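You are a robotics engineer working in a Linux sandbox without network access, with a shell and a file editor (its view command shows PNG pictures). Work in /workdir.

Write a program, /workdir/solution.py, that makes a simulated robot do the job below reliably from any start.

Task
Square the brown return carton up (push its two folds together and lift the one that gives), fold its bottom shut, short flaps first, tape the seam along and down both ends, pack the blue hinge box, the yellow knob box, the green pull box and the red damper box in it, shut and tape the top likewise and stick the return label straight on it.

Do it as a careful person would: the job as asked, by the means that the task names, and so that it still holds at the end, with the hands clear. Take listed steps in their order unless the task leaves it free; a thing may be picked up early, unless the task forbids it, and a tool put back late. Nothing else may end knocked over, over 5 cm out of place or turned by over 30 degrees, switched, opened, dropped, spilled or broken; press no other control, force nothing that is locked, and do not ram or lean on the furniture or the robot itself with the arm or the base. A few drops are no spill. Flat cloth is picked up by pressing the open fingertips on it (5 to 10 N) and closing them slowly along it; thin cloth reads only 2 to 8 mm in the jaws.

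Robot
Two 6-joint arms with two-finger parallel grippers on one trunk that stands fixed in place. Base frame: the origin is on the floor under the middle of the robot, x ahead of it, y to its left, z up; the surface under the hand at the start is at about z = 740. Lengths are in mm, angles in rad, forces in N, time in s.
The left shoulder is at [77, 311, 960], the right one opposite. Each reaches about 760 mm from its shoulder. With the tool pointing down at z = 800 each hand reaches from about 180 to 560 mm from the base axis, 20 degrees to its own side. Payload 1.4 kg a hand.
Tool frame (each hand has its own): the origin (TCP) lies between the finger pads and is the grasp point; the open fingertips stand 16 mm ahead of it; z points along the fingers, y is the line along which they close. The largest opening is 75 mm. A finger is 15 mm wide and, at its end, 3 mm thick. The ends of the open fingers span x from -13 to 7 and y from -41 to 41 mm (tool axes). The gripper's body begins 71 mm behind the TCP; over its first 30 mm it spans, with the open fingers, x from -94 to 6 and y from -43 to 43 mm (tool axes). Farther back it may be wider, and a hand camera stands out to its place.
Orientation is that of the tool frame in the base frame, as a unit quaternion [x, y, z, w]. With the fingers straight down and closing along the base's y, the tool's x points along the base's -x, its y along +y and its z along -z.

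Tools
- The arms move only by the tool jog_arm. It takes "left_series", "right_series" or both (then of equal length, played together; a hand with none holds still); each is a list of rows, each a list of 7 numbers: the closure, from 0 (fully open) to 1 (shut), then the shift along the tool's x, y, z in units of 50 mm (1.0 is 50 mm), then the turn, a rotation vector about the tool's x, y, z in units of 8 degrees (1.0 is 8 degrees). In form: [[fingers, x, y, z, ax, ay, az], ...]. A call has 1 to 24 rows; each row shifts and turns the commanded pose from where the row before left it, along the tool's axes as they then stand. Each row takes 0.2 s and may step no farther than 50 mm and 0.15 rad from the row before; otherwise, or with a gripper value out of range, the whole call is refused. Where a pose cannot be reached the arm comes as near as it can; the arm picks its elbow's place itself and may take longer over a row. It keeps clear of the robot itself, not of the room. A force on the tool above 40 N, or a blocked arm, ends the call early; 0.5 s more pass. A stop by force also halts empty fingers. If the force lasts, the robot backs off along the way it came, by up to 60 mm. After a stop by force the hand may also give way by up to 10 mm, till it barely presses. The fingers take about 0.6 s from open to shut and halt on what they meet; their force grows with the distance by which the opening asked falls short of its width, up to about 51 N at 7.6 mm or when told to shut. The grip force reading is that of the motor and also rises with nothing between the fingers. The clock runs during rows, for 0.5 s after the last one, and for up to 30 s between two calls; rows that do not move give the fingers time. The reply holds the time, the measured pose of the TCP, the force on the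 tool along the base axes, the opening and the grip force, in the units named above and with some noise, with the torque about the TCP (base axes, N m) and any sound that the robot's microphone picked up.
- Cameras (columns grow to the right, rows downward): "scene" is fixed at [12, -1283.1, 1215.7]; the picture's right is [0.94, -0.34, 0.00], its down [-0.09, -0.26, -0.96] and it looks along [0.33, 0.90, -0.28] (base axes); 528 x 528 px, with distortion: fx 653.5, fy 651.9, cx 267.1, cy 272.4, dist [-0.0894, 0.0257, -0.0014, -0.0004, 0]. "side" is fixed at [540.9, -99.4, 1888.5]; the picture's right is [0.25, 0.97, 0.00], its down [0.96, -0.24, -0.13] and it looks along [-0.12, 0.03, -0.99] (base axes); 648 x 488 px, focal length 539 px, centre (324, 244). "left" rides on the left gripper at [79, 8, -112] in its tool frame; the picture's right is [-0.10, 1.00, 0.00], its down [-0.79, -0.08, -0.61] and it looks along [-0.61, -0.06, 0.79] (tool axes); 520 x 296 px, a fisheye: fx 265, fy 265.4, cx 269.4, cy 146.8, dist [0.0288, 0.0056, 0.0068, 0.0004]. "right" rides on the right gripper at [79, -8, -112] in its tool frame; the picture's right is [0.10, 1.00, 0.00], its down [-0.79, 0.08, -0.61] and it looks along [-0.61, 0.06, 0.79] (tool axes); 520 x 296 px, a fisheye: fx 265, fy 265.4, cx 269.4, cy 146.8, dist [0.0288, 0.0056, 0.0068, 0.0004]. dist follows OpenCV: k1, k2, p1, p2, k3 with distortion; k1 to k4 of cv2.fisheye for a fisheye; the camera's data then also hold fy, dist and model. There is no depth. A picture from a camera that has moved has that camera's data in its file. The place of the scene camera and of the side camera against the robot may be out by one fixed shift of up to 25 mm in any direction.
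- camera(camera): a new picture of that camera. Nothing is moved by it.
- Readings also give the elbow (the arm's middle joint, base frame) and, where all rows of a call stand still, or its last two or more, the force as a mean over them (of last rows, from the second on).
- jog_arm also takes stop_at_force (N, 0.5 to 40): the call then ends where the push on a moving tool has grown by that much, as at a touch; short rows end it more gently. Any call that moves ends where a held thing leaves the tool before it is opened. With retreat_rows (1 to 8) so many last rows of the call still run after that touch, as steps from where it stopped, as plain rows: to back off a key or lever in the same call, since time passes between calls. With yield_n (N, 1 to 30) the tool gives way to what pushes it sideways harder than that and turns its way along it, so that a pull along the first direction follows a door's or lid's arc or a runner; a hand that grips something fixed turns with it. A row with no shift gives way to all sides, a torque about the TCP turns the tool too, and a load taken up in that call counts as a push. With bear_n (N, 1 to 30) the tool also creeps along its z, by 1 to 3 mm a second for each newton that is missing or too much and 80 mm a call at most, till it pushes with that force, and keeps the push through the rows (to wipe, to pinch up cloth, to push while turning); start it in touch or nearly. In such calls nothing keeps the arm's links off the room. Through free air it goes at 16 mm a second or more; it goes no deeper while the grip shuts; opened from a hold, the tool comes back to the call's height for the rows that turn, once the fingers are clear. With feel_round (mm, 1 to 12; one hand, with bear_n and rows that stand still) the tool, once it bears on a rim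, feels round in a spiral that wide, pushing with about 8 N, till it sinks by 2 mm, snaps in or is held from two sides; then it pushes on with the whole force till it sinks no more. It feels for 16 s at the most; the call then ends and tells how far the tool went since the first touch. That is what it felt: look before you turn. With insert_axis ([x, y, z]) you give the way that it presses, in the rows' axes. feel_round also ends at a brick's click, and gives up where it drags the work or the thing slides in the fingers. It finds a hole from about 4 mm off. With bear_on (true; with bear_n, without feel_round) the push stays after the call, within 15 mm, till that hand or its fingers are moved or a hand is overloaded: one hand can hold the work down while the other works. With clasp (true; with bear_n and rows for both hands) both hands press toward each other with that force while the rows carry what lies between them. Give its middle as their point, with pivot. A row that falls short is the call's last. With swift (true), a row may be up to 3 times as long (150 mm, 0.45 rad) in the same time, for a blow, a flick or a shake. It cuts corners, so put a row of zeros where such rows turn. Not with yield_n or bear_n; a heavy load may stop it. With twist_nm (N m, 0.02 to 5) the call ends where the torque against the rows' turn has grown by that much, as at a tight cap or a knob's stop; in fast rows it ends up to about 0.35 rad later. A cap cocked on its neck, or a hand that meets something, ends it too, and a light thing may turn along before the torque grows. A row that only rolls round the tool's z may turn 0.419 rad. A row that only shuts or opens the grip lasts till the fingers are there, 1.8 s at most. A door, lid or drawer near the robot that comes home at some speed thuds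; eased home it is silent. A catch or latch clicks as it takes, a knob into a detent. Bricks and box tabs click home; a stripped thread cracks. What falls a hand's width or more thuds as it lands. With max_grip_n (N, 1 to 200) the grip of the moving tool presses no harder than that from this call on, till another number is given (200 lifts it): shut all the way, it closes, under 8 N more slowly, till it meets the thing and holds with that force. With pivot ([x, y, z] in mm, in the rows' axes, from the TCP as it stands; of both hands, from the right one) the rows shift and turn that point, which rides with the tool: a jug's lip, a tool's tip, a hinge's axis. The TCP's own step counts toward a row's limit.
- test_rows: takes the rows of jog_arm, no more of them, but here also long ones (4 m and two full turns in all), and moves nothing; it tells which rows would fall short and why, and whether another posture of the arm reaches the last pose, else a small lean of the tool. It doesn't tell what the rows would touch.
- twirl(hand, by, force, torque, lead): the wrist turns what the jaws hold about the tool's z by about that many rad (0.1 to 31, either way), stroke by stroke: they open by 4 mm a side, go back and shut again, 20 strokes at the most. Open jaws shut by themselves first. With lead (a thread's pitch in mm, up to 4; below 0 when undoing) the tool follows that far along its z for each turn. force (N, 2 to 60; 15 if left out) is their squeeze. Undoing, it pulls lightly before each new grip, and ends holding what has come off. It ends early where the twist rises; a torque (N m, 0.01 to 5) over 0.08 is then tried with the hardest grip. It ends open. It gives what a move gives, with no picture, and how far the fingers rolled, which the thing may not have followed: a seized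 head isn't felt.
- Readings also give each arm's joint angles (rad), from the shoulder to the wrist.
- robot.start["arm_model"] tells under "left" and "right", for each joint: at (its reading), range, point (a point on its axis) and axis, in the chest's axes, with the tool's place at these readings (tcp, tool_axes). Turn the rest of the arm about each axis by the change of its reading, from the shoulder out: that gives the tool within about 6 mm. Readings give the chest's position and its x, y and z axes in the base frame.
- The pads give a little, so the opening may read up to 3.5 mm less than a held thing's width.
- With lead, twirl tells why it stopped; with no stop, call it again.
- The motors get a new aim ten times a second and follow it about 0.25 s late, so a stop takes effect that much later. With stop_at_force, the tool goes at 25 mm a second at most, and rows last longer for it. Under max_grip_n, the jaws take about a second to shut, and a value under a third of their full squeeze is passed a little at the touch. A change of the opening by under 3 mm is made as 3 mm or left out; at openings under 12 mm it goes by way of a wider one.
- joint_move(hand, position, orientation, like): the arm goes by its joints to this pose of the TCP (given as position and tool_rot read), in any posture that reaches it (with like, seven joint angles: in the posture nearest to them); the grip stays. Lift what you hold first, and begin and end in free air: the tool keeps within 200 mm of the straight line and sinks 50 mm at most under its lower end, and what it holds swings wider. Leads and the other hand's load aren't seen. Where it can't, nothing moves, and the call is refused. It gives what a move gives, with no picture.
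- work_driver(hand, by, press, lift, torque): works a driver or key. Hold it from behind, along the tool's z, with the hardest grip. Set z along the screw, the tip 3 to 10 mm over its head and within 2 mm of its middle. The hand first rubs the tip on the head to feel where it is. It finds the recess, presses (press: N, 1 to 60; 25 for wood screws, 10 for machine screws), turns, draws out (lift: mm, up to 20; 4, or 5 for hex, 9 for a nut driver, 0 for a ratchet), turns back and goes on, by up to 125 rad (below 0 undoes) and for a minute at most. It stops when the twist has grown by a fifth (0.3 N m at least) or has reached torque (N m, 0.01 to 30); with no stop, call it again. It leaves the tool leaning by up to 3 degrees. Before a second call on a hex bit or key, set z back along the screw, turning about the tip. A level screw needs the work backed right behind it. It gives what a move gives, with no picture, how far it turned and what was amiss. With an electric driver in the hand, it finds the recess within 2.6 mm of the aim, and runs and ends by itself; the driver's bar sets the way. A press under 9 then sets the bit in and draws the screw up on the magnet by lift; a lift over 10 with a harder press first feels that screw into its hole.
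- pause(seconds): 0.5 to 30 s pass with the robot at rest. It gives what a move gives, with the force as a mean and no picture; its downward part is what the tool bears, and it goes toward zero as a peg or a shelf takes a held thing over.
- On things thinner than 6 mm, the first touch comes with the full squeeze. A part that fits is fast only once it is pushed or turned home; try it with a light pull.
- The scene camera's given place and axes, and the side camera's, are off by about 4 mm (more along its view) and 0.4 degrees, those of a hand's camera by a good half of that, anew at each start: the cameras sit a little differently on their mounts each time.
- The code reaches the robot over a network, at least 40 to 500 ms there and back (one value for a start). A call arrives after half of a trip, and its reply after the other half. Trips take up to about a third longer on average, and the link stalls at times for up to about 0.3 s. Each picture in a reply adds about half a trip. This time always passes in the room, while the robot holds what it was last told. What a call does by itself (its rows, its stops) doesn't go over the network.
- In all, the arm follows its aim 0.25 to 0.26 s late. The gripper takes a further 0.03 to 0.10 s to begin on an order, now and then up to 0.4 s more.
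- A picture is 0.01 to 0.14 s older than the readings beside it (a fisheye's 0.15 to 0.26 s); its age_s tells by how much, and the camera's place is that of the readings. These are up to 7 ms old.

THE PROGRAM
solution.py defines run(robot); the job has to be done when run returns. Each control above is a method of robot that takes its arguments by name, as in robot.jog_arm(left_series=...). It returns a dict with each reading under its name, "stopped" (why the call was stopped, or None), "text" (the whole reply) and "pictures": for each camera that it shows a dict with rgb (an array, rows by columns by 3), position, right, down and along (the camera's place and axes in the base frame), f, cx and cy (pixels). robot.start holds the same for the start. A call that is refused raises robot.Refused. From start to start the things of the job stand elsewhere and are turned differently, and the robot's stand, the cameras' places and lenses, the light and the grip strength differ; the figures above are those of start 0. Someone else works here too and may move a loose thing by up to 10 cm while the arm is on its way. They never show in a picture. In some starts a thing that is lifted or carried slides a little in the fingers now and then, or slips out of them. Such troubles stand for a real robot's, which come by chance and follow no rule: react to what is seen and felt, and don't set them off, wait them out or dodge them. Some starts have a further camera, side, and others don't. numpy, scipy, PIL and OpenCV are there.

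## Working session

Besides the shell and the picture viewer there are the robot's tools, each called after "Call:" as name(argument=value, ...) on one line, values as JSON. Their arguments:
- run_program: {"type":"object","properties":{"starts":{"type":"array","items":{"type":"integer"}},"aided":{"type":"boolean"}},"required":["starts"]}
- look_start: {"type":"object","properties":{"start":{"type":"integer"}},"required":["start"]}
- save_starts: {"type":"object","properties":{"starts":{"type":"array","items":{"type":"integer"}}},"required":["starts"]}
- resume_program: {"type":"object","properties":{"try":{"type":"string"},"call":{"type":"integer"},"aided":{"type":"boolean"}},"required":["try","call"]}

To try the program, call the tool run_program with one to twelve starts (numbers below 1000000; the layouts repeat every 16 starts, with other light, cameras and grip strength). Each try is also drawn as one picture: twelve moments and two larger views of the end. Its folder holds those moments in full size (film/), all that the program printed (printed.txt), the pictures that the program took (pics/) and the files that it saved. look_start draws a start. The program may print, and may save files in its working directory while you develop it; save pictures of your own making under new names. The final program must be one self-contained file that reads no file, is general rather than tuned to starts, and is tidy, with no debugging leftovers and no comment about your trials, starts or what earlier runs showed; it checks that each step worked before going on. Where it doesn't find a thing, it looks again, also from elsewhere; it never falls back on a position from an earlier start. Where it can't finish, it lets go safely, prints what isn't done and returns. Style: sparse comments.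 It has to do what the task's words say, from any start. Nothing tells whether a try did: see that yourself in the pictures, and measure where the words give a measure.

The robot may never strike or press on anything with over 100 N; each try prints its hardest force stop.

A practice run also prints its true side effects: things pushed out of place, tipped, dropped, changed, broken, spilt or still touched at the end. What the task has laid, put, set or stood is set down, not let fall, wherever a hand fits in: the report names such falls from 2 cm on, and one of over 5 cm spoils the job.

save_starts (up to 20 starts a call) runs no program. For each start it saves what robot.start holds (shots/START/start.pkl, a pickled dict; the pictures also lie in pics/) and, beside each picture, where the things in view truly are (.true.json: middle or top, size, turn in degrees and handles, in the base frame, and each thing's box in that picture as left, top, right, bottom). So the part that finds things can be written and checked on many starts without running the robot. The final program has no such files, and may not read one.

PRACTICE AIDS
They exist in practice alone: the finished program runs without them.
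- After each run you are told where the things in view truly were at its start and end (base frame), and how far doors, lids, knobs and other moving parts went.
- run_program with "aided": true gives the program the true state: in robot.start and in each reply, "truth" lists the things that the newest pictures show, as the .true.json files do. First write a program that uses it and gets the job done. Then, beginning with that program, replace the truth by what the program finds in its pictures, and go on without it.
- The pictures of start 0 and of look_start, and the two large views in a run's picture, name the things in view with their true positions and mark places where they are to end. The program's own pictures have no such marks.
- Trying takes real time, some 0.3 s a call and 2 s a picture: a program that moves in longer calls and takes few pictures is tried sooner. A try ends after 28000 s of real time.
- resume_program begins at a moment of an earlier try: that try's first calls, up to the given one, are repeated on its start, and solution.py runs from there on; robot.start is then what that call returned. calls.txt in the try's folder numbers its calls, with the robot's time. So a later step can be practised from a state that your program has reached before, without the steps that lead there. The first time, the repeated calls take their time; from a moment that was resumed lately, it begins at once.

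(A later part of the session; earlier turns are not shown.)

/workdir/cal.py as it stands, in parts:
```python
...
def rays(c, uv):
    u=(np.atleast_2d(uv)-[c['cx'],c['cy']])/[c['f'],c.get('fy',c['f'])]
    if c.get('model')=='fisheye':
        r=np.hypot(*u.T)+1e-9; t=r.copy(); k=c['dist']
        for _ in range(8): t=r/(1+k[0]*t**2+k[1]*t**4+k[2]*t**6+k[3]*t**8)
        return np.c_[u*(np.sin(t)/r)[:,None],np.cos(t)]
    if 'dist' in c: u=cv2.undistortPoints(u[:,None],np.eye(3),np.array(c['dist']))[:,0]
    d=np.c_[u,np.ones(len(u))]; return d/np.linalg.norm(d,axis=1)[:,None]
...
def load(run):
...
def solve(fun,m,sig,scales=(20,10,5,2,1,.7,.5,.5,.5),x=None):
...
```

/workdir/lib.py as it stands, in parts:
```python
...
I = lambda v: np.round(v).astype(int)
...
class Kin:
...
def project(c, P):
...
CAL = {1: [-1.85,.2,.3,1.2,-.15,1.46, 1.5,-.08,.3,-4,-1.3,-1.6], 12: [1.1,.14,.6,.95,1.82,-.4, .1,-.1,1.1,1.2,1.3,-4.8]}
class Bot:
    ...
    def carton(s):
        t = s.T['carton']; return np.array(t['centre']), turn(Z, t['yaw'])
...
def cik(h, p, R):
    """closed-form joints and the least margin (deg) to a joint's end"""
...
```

View /workdir/v/a.png

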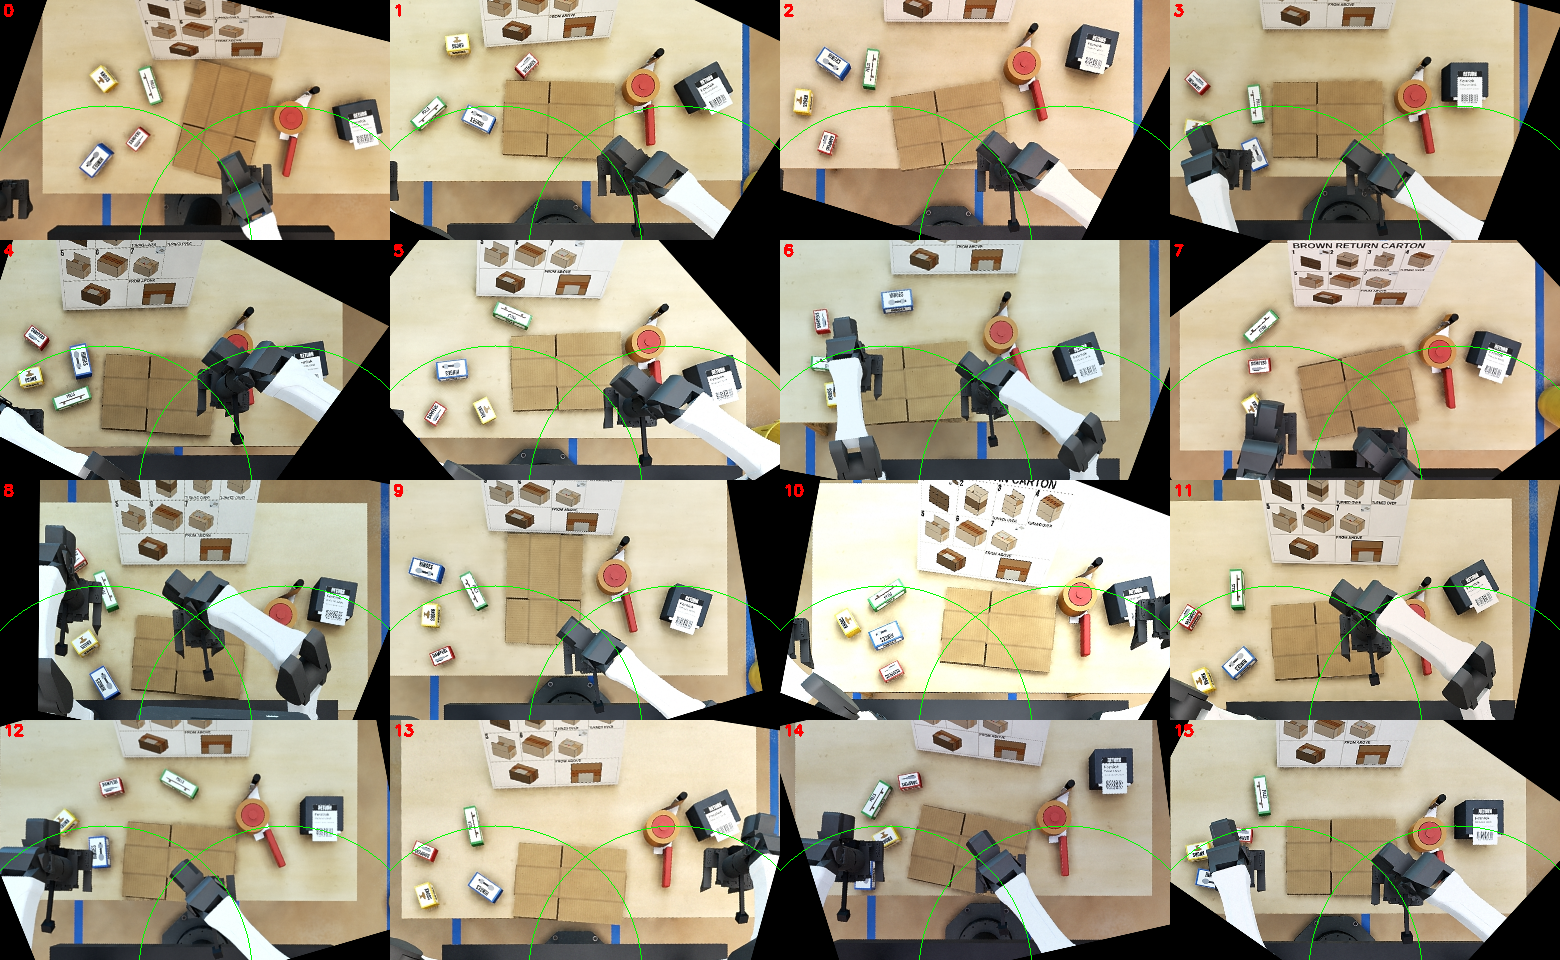

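```bash
mkdir -p /workdir/src; cd /workdir; cat > src/a_geom.py <<'E'
"""Sets up, packs, tapes and labels the return carton. Lengths in mm, angles in degrees unless they are joints."""
from collections import namedtuple
from itertools import product

import cv2
import numpy as np
from scipy.spatial.transform import Rotation

X, Y, Z = np.eye(3)
NONE = np.zeros(3)
rad, deg, norm = np.radians, np.degrees, np.linalg.norm


class Trouble(Exception):
    """A step did not go as planned."""


# ---------------------------------------------------------------- geometry

def vec(*a):
    return np.array(a, float)


def unit(v):
    return v / (norm(v, axis=-1, keepdims=True) + 1e-12)


def sin(a):
    return np.sin(rad(a))


def cos(a):
    return np.cos(rad(a))


def wrap(a, period=360):
    return (a + period / 2) % period - period / 2


def heading(v):
    return deg(np.arctan2(v[1], v[0]))


def spin(v):
    return Rotation.from_rotvec(v).as_matrix()


def turn(axis, angle):
    return spin(axis * rad(angle))


def rotvec(R):
    return Rotation.from_matrix(R).as_rotvec()


def frame(z, x):
    z = unit(z)
    x = unit(x - z * (z @ x))
    return np.c_[x, np.cross(z, x), z]


def down(yaw=0, lean=0, side=0):
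    """Fingers down; lean tips them toward yaw, side to the left of it."""
    return turn(Z, yaw) @ turn(X, side) @ turn(Y, -lean) @ np.diag([-1., 1, -1])


class Place(namedtuple('Place', 'p R')):
    """A frame; calling it turns own coordinates into base coordinates."""

    def __call__(self, *a):
        return self.p + np.asarray(a[0] if len(a) == 1 else a, float) @ self.R.T

    def local(self, points):
        return (points - self.p) @ self.R

    def block(self, low, high):
        low, high = vec(*low), vec(*high)
        return Place(self((low + high) / 2), self.R), (high - low) / 2

    @property
    def yaw(self):
        return heading(self.R[:, 0])


def place(x, y, z, yaw=0):
    return Place(vec(x, y, z), turn(Z, yaw))


def distance(points, block):
    middle, half = block
    d = np.abs(middle.local(points)) - half
    return norm(np.maximum(d, 0), axis=-1) + np.minimum(d.max(-1), 0)


class Aim(namedtuple('Aim', 'point R at force torque', defaults=(NONE, NONE, NONE))):
    """The tool's point `at` is to be at `point` and exert `force` there."""

    @property
    def tcp(self):
        return self.point - self.R @ self.at

    def by(self, shift):
        return self._replace(point=self.point + shift)

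    def back(self, way):
        return self.by(-way * self.R[:, 2])

    def push(self, force, torque=NONE):
        return self._replace(force=force, torque=torque)

    def about(self, at):
        lever = self.R @ (self.at - at)
        return Aim(self.point - lever, self.R, at, self.force, self.torque + np.cross(lever, self.force) / 1000)


def between(a, b, step, swing):
    a = a.about(b.at)
    r = rotvec(b.R @ a.R.T)
    n = int(max(norm(b.point - a.point) / step, deg(norm(r)) / swing, norm(b.force - a.force) / 2) - 1e-6) + 1
    return [Aim(a.point + t * (b.point - a.point), spin(t * r) @ a.R, b.at, a.force + t * (b.force - a.force),
                a.torque + t * (b.torque - a.torque)) for t in np.arange(1, n + 1) / n]


E
cat > src/b_arm.py <<'E'
# ---------------------------------------------------------------- the arms

UPPER, FORE, WRIST, CRANK = 264, 252.2, 74.1, rad(13.76)
ROLL_POINT = vec(-44, 0, -166.3)
RANGE = rad(vec([-148, 173], [-88, 118], [2, 175], [-88, 88], [2, 178], [-118, 118]))
STIFFNESS = vec(80, 80, 80, 10, 10, 10)
BACKLASH = rad(vec(.25, .45, .52, .45, .45, .43))
FLEX = rad(vec(0, .04, .04, .35, .5, 0))
TIP = vec(0, 0, 15)
OPENING = 75

Chain = namedtuple('Chain', 'p R points axes')


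class Arm:
    def __init__(self, name, reading):
        self.name, self.sign = name, 1 if name == 'left' else -1
        self.base = vec(*reading['chest position']) + vec(60, 300 * self.sign, 0)
        self.lens = vec(79, 8 * self.sign, -112)
        self.offset, self.play = np.zeros(6), np.zeros(6)
        self.closure, self.adrift = 0., False
        self.hold()
        self.read(reading)
        self.rebase()

    def hold(self, weight=0, centre=NONE, balls=()):
        self.weight, self.centre, self.balls = weight, centre, np.reshape(balls, (-1, 4))

    def read(self, reading):
        key = self.name + '_'
        self.told = Place(vec(*reading[key + 'position']), Rotation.from_quat(reading[key + 'tool_rot']).as_matrix())
        self.told_q = vec(*reading[key + 'joint angles'])[[0, 1, 3, 4, 5, 6]]
        self.opening, self.force = reading[key + 'opening'], vec(*reading[key + 'wrist_force'])

    def rebase(self):
        self.sent, self.aim, self.aim_q = self.told, Aim(*self.pose), self.q
        self.play = np.zeros(6)

    def chain(self, q):
        q = np.moveaxis(q, -1, 0)[..., None]
        out, across = np.cos(q[0]) * X + np.sin(q[0]) * Y, np.cos(q[0]) * Y - np.sin(q[0]) * X
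        upper, fore, wrist = (np.sin(a) * out + np.cos(a) * Z for a in (q[1], q[1] + q[2] - CRANK, q[1] + q[2] + q[3]))
        points = np.cumsum([self.base + 0 * out, 20 * out, UPPER * upper, FORE * fore, WRIST * wrist, 0 * out], 0)
        below = np.cross(across, wrist)
        z, flank = np.sin(q[4]) * wrist + np.cos(q[4]) * across, np.sin(q[4]) * across - np.cos(q[4]) * wrist
        R = np.stack([np.cos(q[5]) * below + np.sin(q[5]) * flank, np.cos(q[5]) * flank - np.sin(q[5]) * below, z], -1)
        axes = np.stack([Z + 0 * out, across, across, across, below, z], -2)
        return Chain(points[5] - R @ ROLL_POINT, R, np.moveaxis(points, 0, -2), axes)

    def joints(self, aim):
        w = aim.tcp + aim.R @ ROLL_POINT - self.base
        q0 = np.arctan2(w[1], w[0])
        c, s = np.cos(q0), np.sin(q0)
        L = vec([c, s, 0], [-s, c, 0], [0, 0, 1]) @ aim.R
        pitch = np.arctan2(-L[2, 2], L[0, 2])
        out, up = np.hypot(w[0], w[1]) - 20 - WRIST * np.cos(pitch), w[2] + WRIST * np.sin(pitch)
        d = np.hypot(out, up)
        lift, bend = np.arccos(np.clip([(d ** 2 + UPPER ** 2 - FORE ** 2) / (2 * d * UPPER),
                                        (d ** 2 - UPPER ** 2 - FORE ** 2) / (2 * UPPER * FORE)], -1, 1))
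        q1, q2 = np.arctan2(out, up) - lift, bend + CRANK
        below = vec(-np.sin(pitch), 0, -np.cos(pitch)) @ L
        return vec(q0, q1, q2, wrap(pitch + np.pi / 2 - q1 - q2, 2 * np.pi), np.arccos(np.clip(L[1, 2], -1, 1)),
                   np.arctan2(-below[1], below[0]))

    def leeway(self, q):
        """Degrees left to a joint's end, a straight elbow or a locked wrist."""
        q = q - self.offset
        limits = RANGE + rad(vec([0, 0], [0, 0], [20, 0], [0, 0], [6, -6], [0, 0]))
        return deg(np.minimum(q - limits[:, 0], limits[:, 1] - q)).min(-1)

    def reach(self, *aims):
        return min(self.leeway(self.joints(a)) for a in aims)

    def levers(self, chain, point):
        return np.cross(chain.axes, point - chain.points)

    def bearing(self, chain):
        return self.levers(chain, chain.p + chain.R @ self.centre)[:, 2] * self.weight / 1000

    def error(self, q):
        """True joint angles minus the motors' readings."""
        c = self.chain(q)
        links = [((c.points[1] + c.points[2]) / 2, 13.7, 1), ((c.points[2] + c.points[3]) / 2, 9.8, 2),
                 (c.points[4], 4.9, 3), (c.p + c.R @ vec(-45, 0, -100), 8.8, 5)]
        own = sum(self.levers(c, p)[:, 2] * weight * (np.arange(6) <= last) for p, weight, last in links) / 1000
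        return self.offset - FLEX * (own + self.bearing(c))

    @property
    def q(self):
        return self.told_q + self.error(self.told_q)

    @property
    def pose(self):
        told, true = self.chain(self.told_q), self.chain(self.q)
        return Place(self.told.p + true.p - told.p, true.R @ told.R.T @ self.told.R)

    def command(self, aim):
        """The motors' pose that brings the soft, slack arm to aim."""
        q = self.joints(aim)
        change = q - self.aim_q
        most = np.maximum(1, np.abs(self.play) - np.abs(change) / rad(3))
        self.play = np.clip(self.play + change / rad(.25), -most, most)
        self.aim, self.aim_q = aim, q
        c = self.chain(q)
        torque = self.levers(c, aim.point) @ aim.force / 1000 + c.axes @ aim.torque + self.bearing(c)
        q = q - self.error(q) + torque / STIFFNESS + BACKLASH * self.play
        return Place(*self.chain(np.clip(q, RANGE[:, 0] + .005, RANGE[:, 1] - .005))[:2])

    def compliance(self, point):
        levers = self.levers(self.chain(self.aim_q), point)
        return levers.T @ (levers / STIFFNESS[:, None]) / 1000

    def body(self, q, closure=None):
        """Centres and radii of balls that cover the arm and what it holds."""
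        gap = OPENING / 2 * (1 - (self.closure if closure is None else closure))
        finger = [(0, 2, 10, 6), (-3, 3, -4, 10), (-10, 4, -24, 15), (-8, 6, -52, 15), (-34, 6, -52, 18)]
        hand = [(x, s * min(gap + y, 44 - r), z, r) for x, y, z, r in finger for s in (-1, 1)]
        hand += [(x, y, -92, 23) for x in (-16, -44, -72) for y in (-23, 23)]
        hand += [(-44, 0, -128, 38), (-44, 0, -170, 42), (15, 0, -122, 14), (45, 0, -124, 14), (*self.lens - 9 * Z, 22)]
        hand = np.vstack([hand, self.balls])
        c = self.chain(q)
        links = [(1, .4, 34), (1, .7, 34), (2, 0, 48), (2, .25, 48), (2, .5, 36), (2, .75, 34), (3, 0, 42), (3, .6, 42)]
        mix = np.array([np.eye(6)[i] * (1 - t) + np.eye(6)[i + 1] * t for i, t, _ in links])
        centres = np.concatenate([mix @ c.points, c.p[..., None, :] + hand[:, :3] @ np.swapaxes(c.R, -1, -2)], -2)
        return centres, np.r_[[r for *_, r in links], hand[:, 3]]


E
cat > mk.py <<'E'
import glob,sys
src=''.join(open(f).read() for f in sorted(glob.glob('/workdir/src/[a-y]_*.py')))
open('/workdir/prog.py','w').write(src)
E
python3 mk.py; python3 - <<'E'
from prog import *
import lib,pickle,glob
from lib import project
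np.set_printoptions(precision=2,suppress=True)
fs=['runs/048_start12/'+f for f in sorted(__import__('os').listdir('runs/048_start12')) if 'shot' in f]
print(fs)
S=[pickle.load(open(f,'rb')) for f in glob.glob('runs/0[45]*/shot_*s[ic]*.pkl')[::9]]
E=[]
for c in S:
    for h in ('left','right'):
        a=Arm(h,c['read']); ch=a.chain(a.told_q); E.append([*(ch.p-a.told.p),*deg(rotvec(ch.R@a.told.R.T)),*deg(a.joints(Aim(ch.p,ch.R))-a.told_q)])
print(np.mean(E,0),np.std(E,0),len(E))
ims=[]
for f in [[f for f in fs if 'scene' in f][0],[f for f in fs if 'side' in f][3]]:
    c=pickle.load(open(f,'rb')); im=cv2.resize(c['rgb'][:488,:,::-1],None,fx=1.6,fy=1.6,interpolation=cv2.INTER_CUBIC); im=(255*(im/255)**.6).astype('u1')
    for i,h in enumerate(('left','right')):
        a=Arm(h,c['read']); a.offset=rad(lib.CAL[12][6*i:6*i+6]); a.closure=1-a.opening/75
        P,r=a.body(a.q); P=P+vec(11,0,0); uv=project(c,P)*1.6
        for u,p,rr in zip(uv,P,r): cv2.circle(im,tuple(map(int,u)),int(1.6*rr*c['f']/((p-c['position'])@c['along'])),(0,255,0),1)
    b=np.array(list(product((-110,130),(-400,400),(850,893))),float)
    for u in project(c,b)*1.6: cv2.circle(im,tuple(map(int,u)),3,(0,0,255),-1)
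    for u in project(c,[(0,0,z) for z in range(900,1500,100)])*1.6: cv2.circle(im,tuple(map(int,u)),3,(255,0,255),-1)
    ims.append(im)
cv2.imwrite('v/a.png',np.hstack(ims))
E
```

```text
['runs/048_start12/shot_180_side.pkl', 'runs/048_start12/shot_183_side.pkl', 'runs/048_start12/shot_186_side.pkl', 'runs/048_start12/shot_188_side.pkl', 'runs/048_start12/shot_189_scene.pkl', 'runs/048_start12/shot_191_side.pkl', 'runs/048_start12/shot_193_side.pkl', 'runs/048_start12/shot_195_side.pkl', 'runs/048_start12/shot_196_scene.pkl', 'runs/048_start12/shot_199_side.pkl', 'runs/048_start12/shot_200_left.pkl', 'runs/048_start12/shot_201_scene.pkl', 'runs/048_start12/shot_203_side.pkl', 'runs/048_start12/shot_204_left.pkl', 'runs/048_start12/shot_205_scene.pkl']
[ -0.14 140.36  -0.2   -0.51   0.01  35.92  -0.     0.    -0.     0.     0.     0.  ] [  0.26 301.39   0.3    4.11   0.08 104.32   0.     0.     0.     0.     0.     0.  ] 64
```

View /workdir/v/a.png

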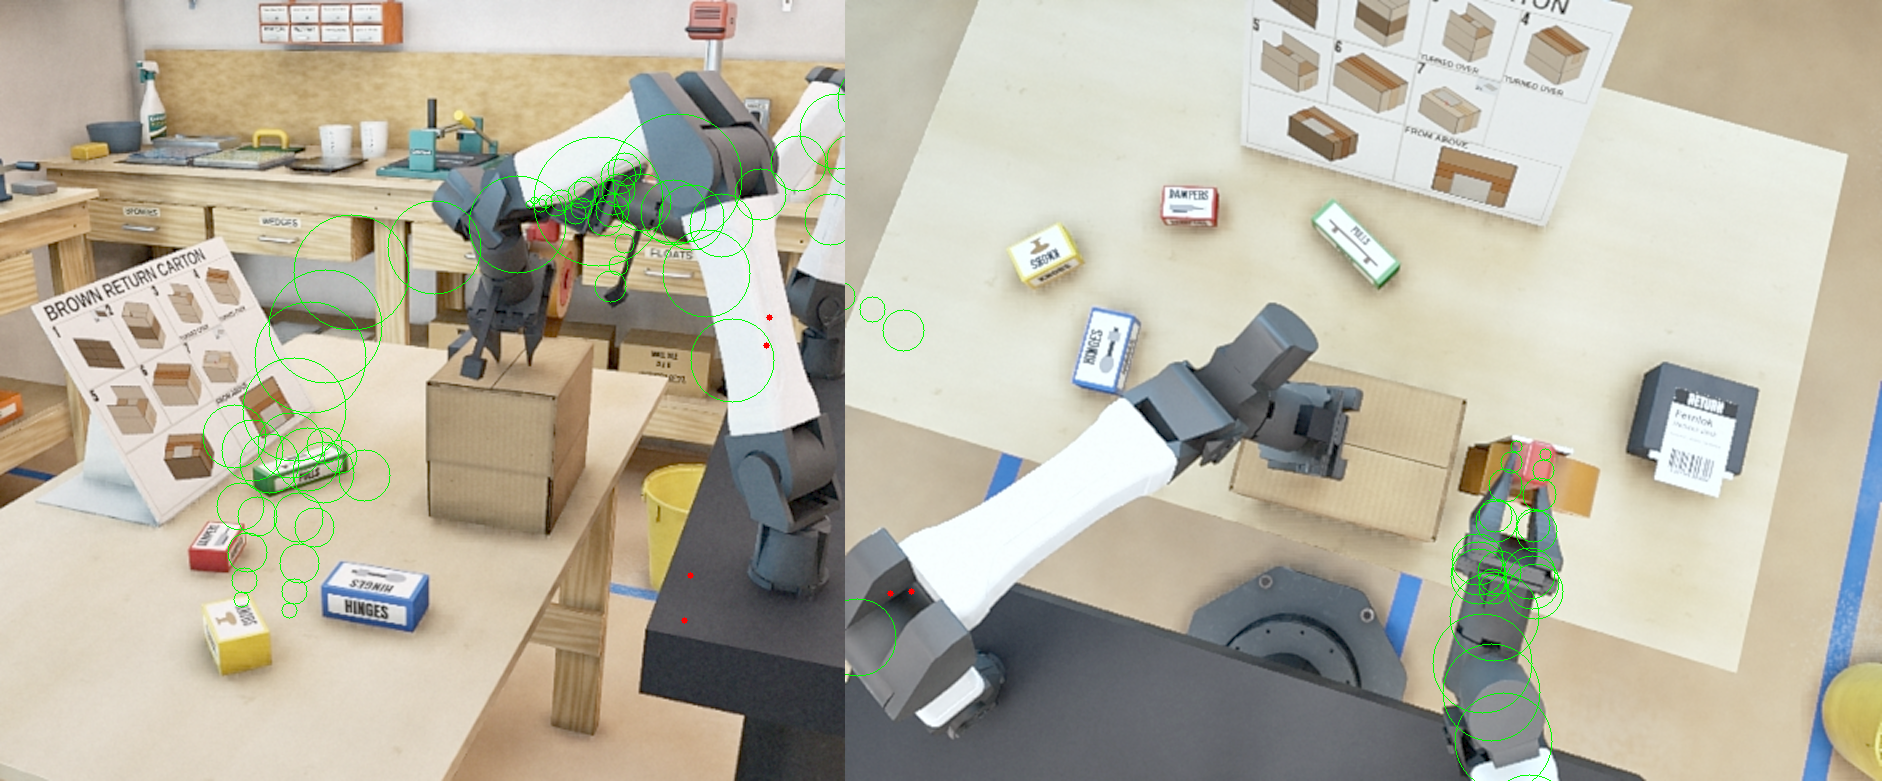

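```bash
cd /workdir; python3 - <<'E'
from lib import *
np.set_printoptions(precision=3,suppress=True)
s=pickle.load(open('shots/12/start.pkl','rb'))
for h in ('left','right'):
    k=Kin(s['arm_model'][h],np.array(s['chest position'])); print(k.at,deg(k.rng).T,k.ax,k.pt,sep='\n'); print(cik(h,k.p0,k.R0))
print({k:v for k,v in s['pictures']['left'].items() if k!='rgb'}); print(s['left_tool_rot'],s['left_position'])
E
```

```text
[-0.006  0.174  1.614  1.351  1.581 -0.018]
[[-148.  -88.    2.  -88.    2. -118.]
 [ 173.  118.  175.   88.  178.  118.]]
[[ 0.     0.    -1.   ]
 [-0.006  1.     0.   ]
 [-0.006  1.     0.   ]
 [-0.006  1.     0.   ]
 [ 1.     0.006  0.003]
 [-0.003 -0.01   1.   ]]
[[  59.9  299.9  919. ]
 [  79.9  300.   959.9]
 [ 125.6  300.3 1219.9]
 [ 377.8  301.8 1225.7]
 [ 417.5  302.1 1151.8]
 [ 378.1  302.2 1116.4]]
(array([0.006, 0.174, 1.614, 1.351, 1.56 , 0.018]), np.float64(10.620026906898351))
[0.783 0.323 1.546 1.27  1.576 0.781]
[[-148.  -88.    2.  -88.    2. -118.]
 [ 173.  118.  175.   88.  178.  118.]]
[[ 0.     0.     1.   ]
 [-0.705  0.709  0.   ]
 [-0.705  0.709  0.   ]
 [-0.705  0.709  0.   ]
 [-0.709 -0.705 -0.004]
 [ 0.006 -0.001 -1.   ]]
[[  59.9 -300.1  919. ]
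 [  74.1 -286.   959.9]
 [ 133.4 -227.  1210.3]
 [ 311.9  -49.4 1195.9]
 [ 340.1  -21.3 1122. ]
 [ 312.4  -49.2 1086.6]]
(array([0.783, 0.322, 1.546, 1.27 , 1.576, 0.781]), np.float64(15.252449739855523))
{'position': array([ 255.2,  311.5, 1097.2]), 'right': array([0.109, 0.994, 0.011]), 'down': array([ 0.786, -0.093,  0.612]), 'along': array([ 0.609, -0.058, -0.791]), 'f': 265.0, 'cx': 269.4, 'cy': 146.8, 'fy': 265.4, 'dist': array([0.029, 0.006, 0.007, 0.   ]), 'model': 'fisheye', 'age_s': 0.184}
[0.006, 1.0, 0.005, 0.002] [334.7, 304.2, 985.4]
```

```bash
cd /workdir; python3 - <<'E'
import re
s=open('src/b_arm.py').read()
s=s.replace("""        self.told_q = vec(*reading[key + 'joint angles'])[[0, 1, 3, 4, 5, 6]]
""","""        self.told_q = vec(*reading[key + 'joint angles'])[[0, 1, 3, 4, 5, 6]]
        if self.name == 'left':
            self.told_q = self.told_q * vec(-1, 1, 1, 1, -1, -1) + vec(0, 0, 0, 0, np.pi, 0)
""")
i=s.index("        links = [(1, .4, 34)")
s=s[:i]+"""        shoulder, elbow, wrist = (c.points[..., i, :] for i in (1, 2, 3))
        fore = unit(wrist - elbow)
        top = np.cross(fore, c.axes[..., 1, :])
        links = [(shoulder + t * (elbow - shoulder), r) for t, r in ((.4, 36), (.7, 36), (1, 48))]
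        links += [(elbow + a * fore + b * top, r) for a, b, r in ((10, 55, 48), (80, 40, 40), (135, 28, 32),
                                                                  (190, 15, 36), (FORE, 0, 42))]
        links += [(c.points[..., 4, :], 42)]
        centres = c.p[..., None, :] + hand[:, :3] @ np.swapaxes(c.R, -1, -2)
        return np.concatenate([np.stack([p for p, _ in links], -2), centres], -2), np.r_[[r for _, r in links], hand[:, 3]]


"""
open('src/b_arm.py','w').write(s)
E
python3 mk.py; cat > t.py <<'E'
from prog import *
import lib,pickle,glob
from lib import project
np.set_printoptions(precision=2,suppress=True)
ims=[]
s=pickle.load(open('shots/13/start.pkl','rb')); c0=s['pictures']['side']; c0['read']=s
s=pickle.load(open('shots/0/start.pkl','rb')); c1=s['pictures']['side']; c1['read']=s
s=pickle.load(open('shots/0/start.pkl','rb')); c2=s['pictures']['scene']; c2['read']=s
for c in [pickle.load(open('runs/048_start12/'+f,'rb')) for f in ('shot_189_scene.pkl','shot_188_side.pkl')]+[c2,c1]:
    im=cv2.resize(c['rgb'][:488,:,::-1],None,fx=1.4,fy=1.4,interpolation=cv2.INTER_CUBIC); im=(255*(im/255)**.6).astype('u1')
    for i,h in enumerate(('left','right')):
        a=Arm(h,c['read']); a.offset=rad(lib.CAL[12][6*i:6*i+6])*(vec(-1,1,1,1,-1,-1) if i==0 else 1)*('n' in c); a.closure=1-a.opening/75
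        ch=a.chain(a.told_q); print(ch.p-a.told.p,deg(rotvec(ch.R@a.told.R.T)))
        P,r=a.body(a.q); P=P+vec(11,0,0)*('n' in c); uv=project(c,P)*1.4
        for u,p,rr in zip(uv,P,r): cv2.circle(im,tuple(map(int,u)),int(1.4*rr*c['f']/((p-c['position'])@c['along'])),(0,255,0),1)
    b=np.array(list(product((-110,140),(-420,420),(840,893))),float)
    for u in project(c,b)*1.4: cv2.circle(im,tuple(map(int,u)),3,(0,0,255),-1)
    for u in project(c,[(-60,0,z) for z in range(900,1500,100)])*1.4: cv2.circle(im,tuple(map(int,u)),3,(255,0,255),-1)
    ims.append(im)
cv2.imwrite('v/a.png',np.vstack([np.hstack(ims[:2]),np.hstack(ims[2:])]))
E
python3 t.py
```

```text
[-0.39 -0.28  0.02] [-0.04 -0.02 -0.1 ]
[-0.46  0.19  0.28] [ 0.05 -0.05  0.08]
[-0.39 -0.28  0.02] [-0.04 -0.02 -0.1 ]
[-0.46  0.19  0.28] [ 0.05 -0.05  0.08]
[-0.18  0.11  0.12] [ 0.08  0.11 -0.06]
[ 0.28  0.5  -0.06] [0.1  0.02 0.  ]
[-0.18  0.11  0.12] [ 0.08  0.11 -0.06]
[ 0.28  0.5  -0.06] [0.1  0.02 0.  ]
```

View /workdir/v/a.png

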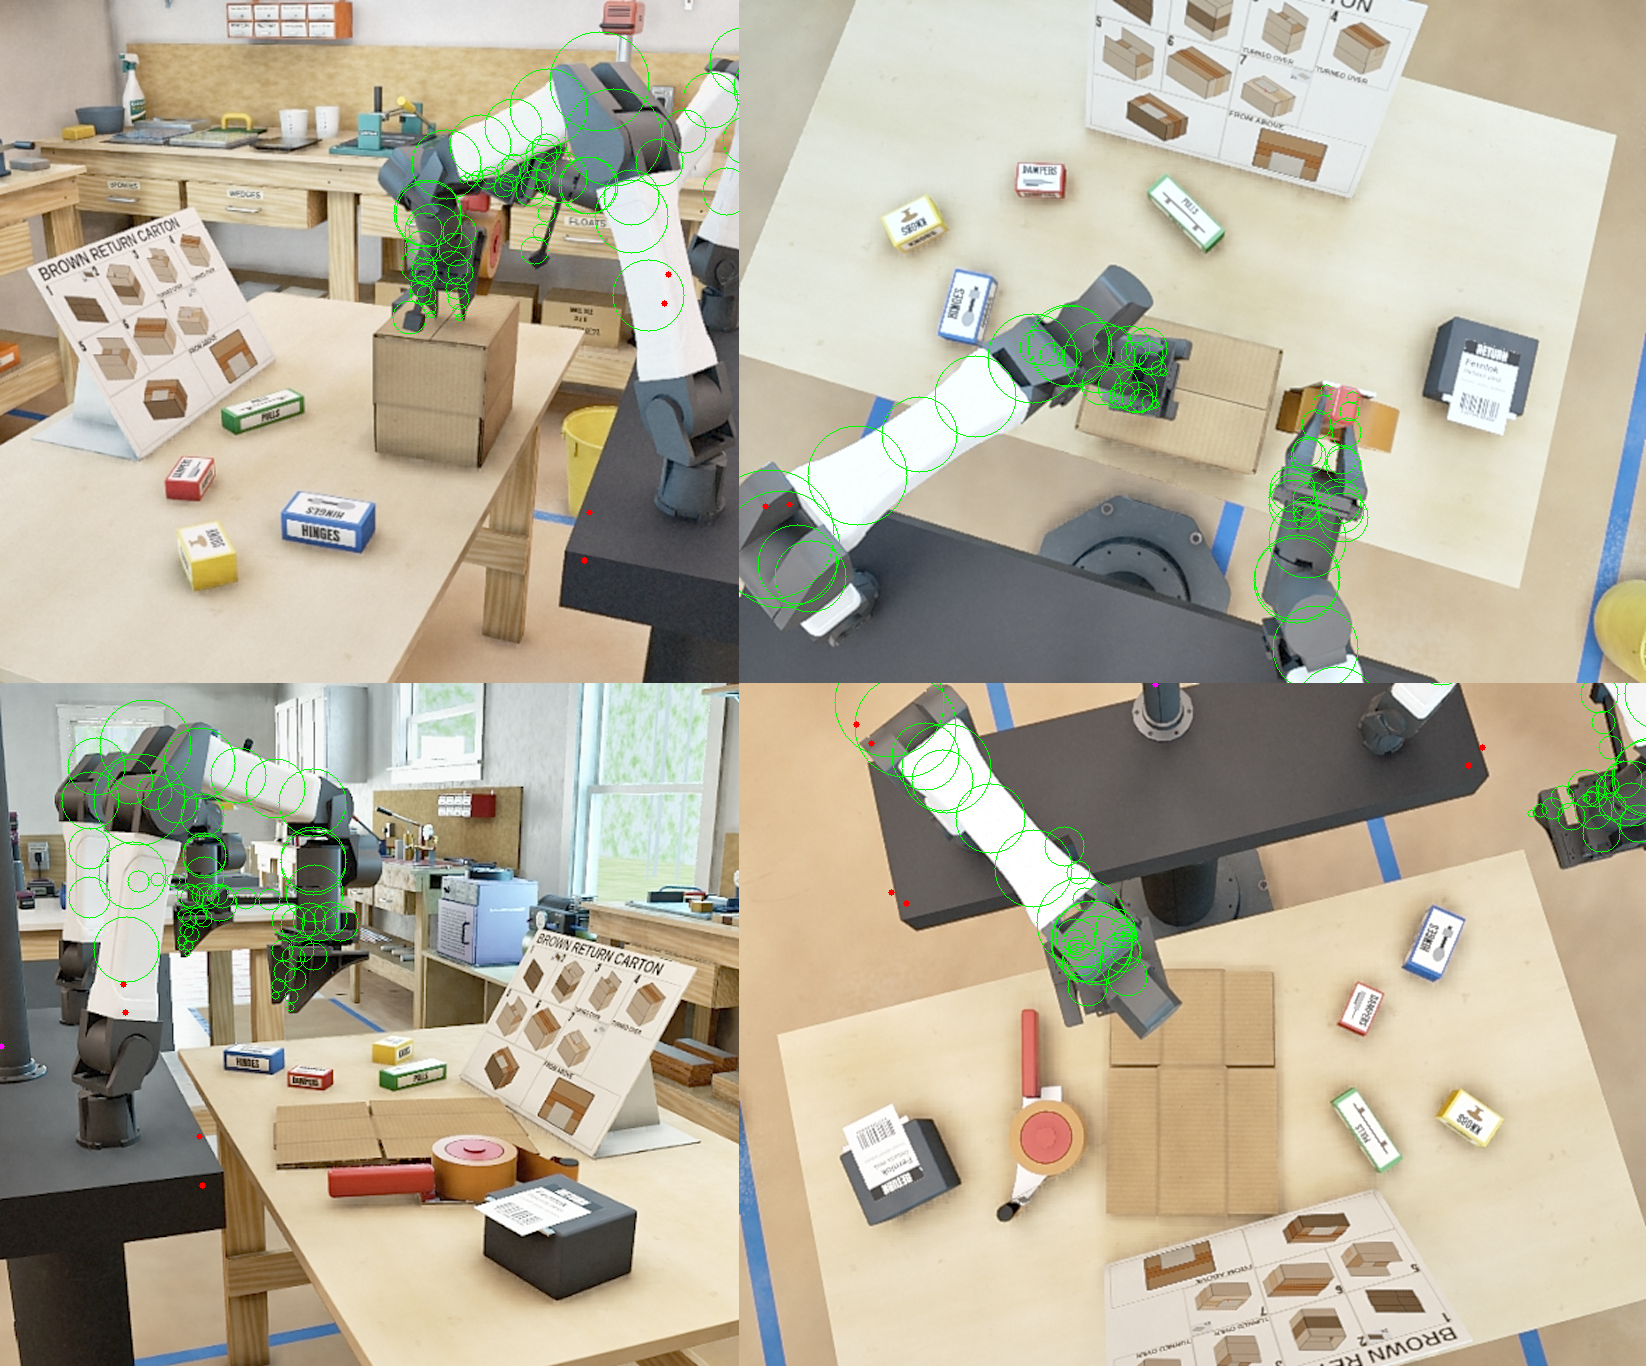

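```bash
cd /workdir; python3 - <<'E'
from cal import *
s=pickle.load(open('shots/0/start.pkl','rb'))['pictures']
def tri(*obs):
    M=np.zeros((3,3)); b=np.zeros(3)
    for cam,uv in obs:
        c=s[cam]; d=axes(c)@rays(c,np.array(uv,float))[0]; P=np.eye(3)-np.outer(d,d); M+=P; b+=P@c['position']
    return np.linalg.solve(M,b)
def onz(cam,uv,z):
    c=s[cam]; d=axes(c)@rays(c,np.array(uv,float))[0]; return c['position']+d*(z-c['position'][2])/d[2]
p=tri(('side',(118.6,167.9)),('scene',(160,350.7))); print(p)
print(onz('side',(302,22),p[2]),onz('side',(535,67),p[2]))
print('card foot',onz('side',(262,412),740),onz('side',(460,361),740),onz('scene',(330,317),740),onz('scene',(420,338),740))
for uv in ((383,177),(497,198)):
    c=s['scene']; d=axes(c)@rays(c,np.array(uv,float))[0]; print([I(c['position']+d*t) for t in (1200,1300,1400,1500,1600,1700)])
E
cat runs/047_start12/printed.txt | head -20; grep -h "out of reach" runs/0*/log.txt | head -5 | cut -c1-300
```

```text
[ 163.2 -422.3  850.2]
[-43.7   3.1 850.2] [167.1 437.1 850.2]
card foot [ 705.4 -273.4  740. ] [707.2 151.4 740. ] [ 582.4 -102.1  740. ] [ 696.4 -272.5  740. ]
[array([ 607, -253, 1056]), array([ 657, -168, 1043]), array([ 706,  -82, 1030]), array([ 756,    4, 1016]), array([ 805,   90, 1003]), array([855, 176, 990])]
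[array([ 769, -371, 1028]), array([ 832, -295, 1013]), array([ 895, -219,  997]), array([ 958, -143,  981]), array([1021,  -67,  966]), array([1084,    9,  950])]
    ['right hand out of reach, app: row 10 (row 10: the arm would meet the other arm; short by 0.0 mm and 0.07 rad)']
    ['right hand out of reach, app: row 1 (row 1: the arm would meet the other arm; short by 3.0 mm and 0.105 rad)']
    ['right hand out of reach, app: row 1 (row 1: the arm would meet the other arm; short by 3.0 mm and 0.105 rad)']
    ['right hand out of reach, app: row 1 (row 1: the arm would meet the other arm; short by 4.0 mm and 0.105 rad)']
    ['right hand out of reach, app: row 1 (row 1: the arm would meet the other arm; short by 5.0 mm and 0.105 rad)']
```

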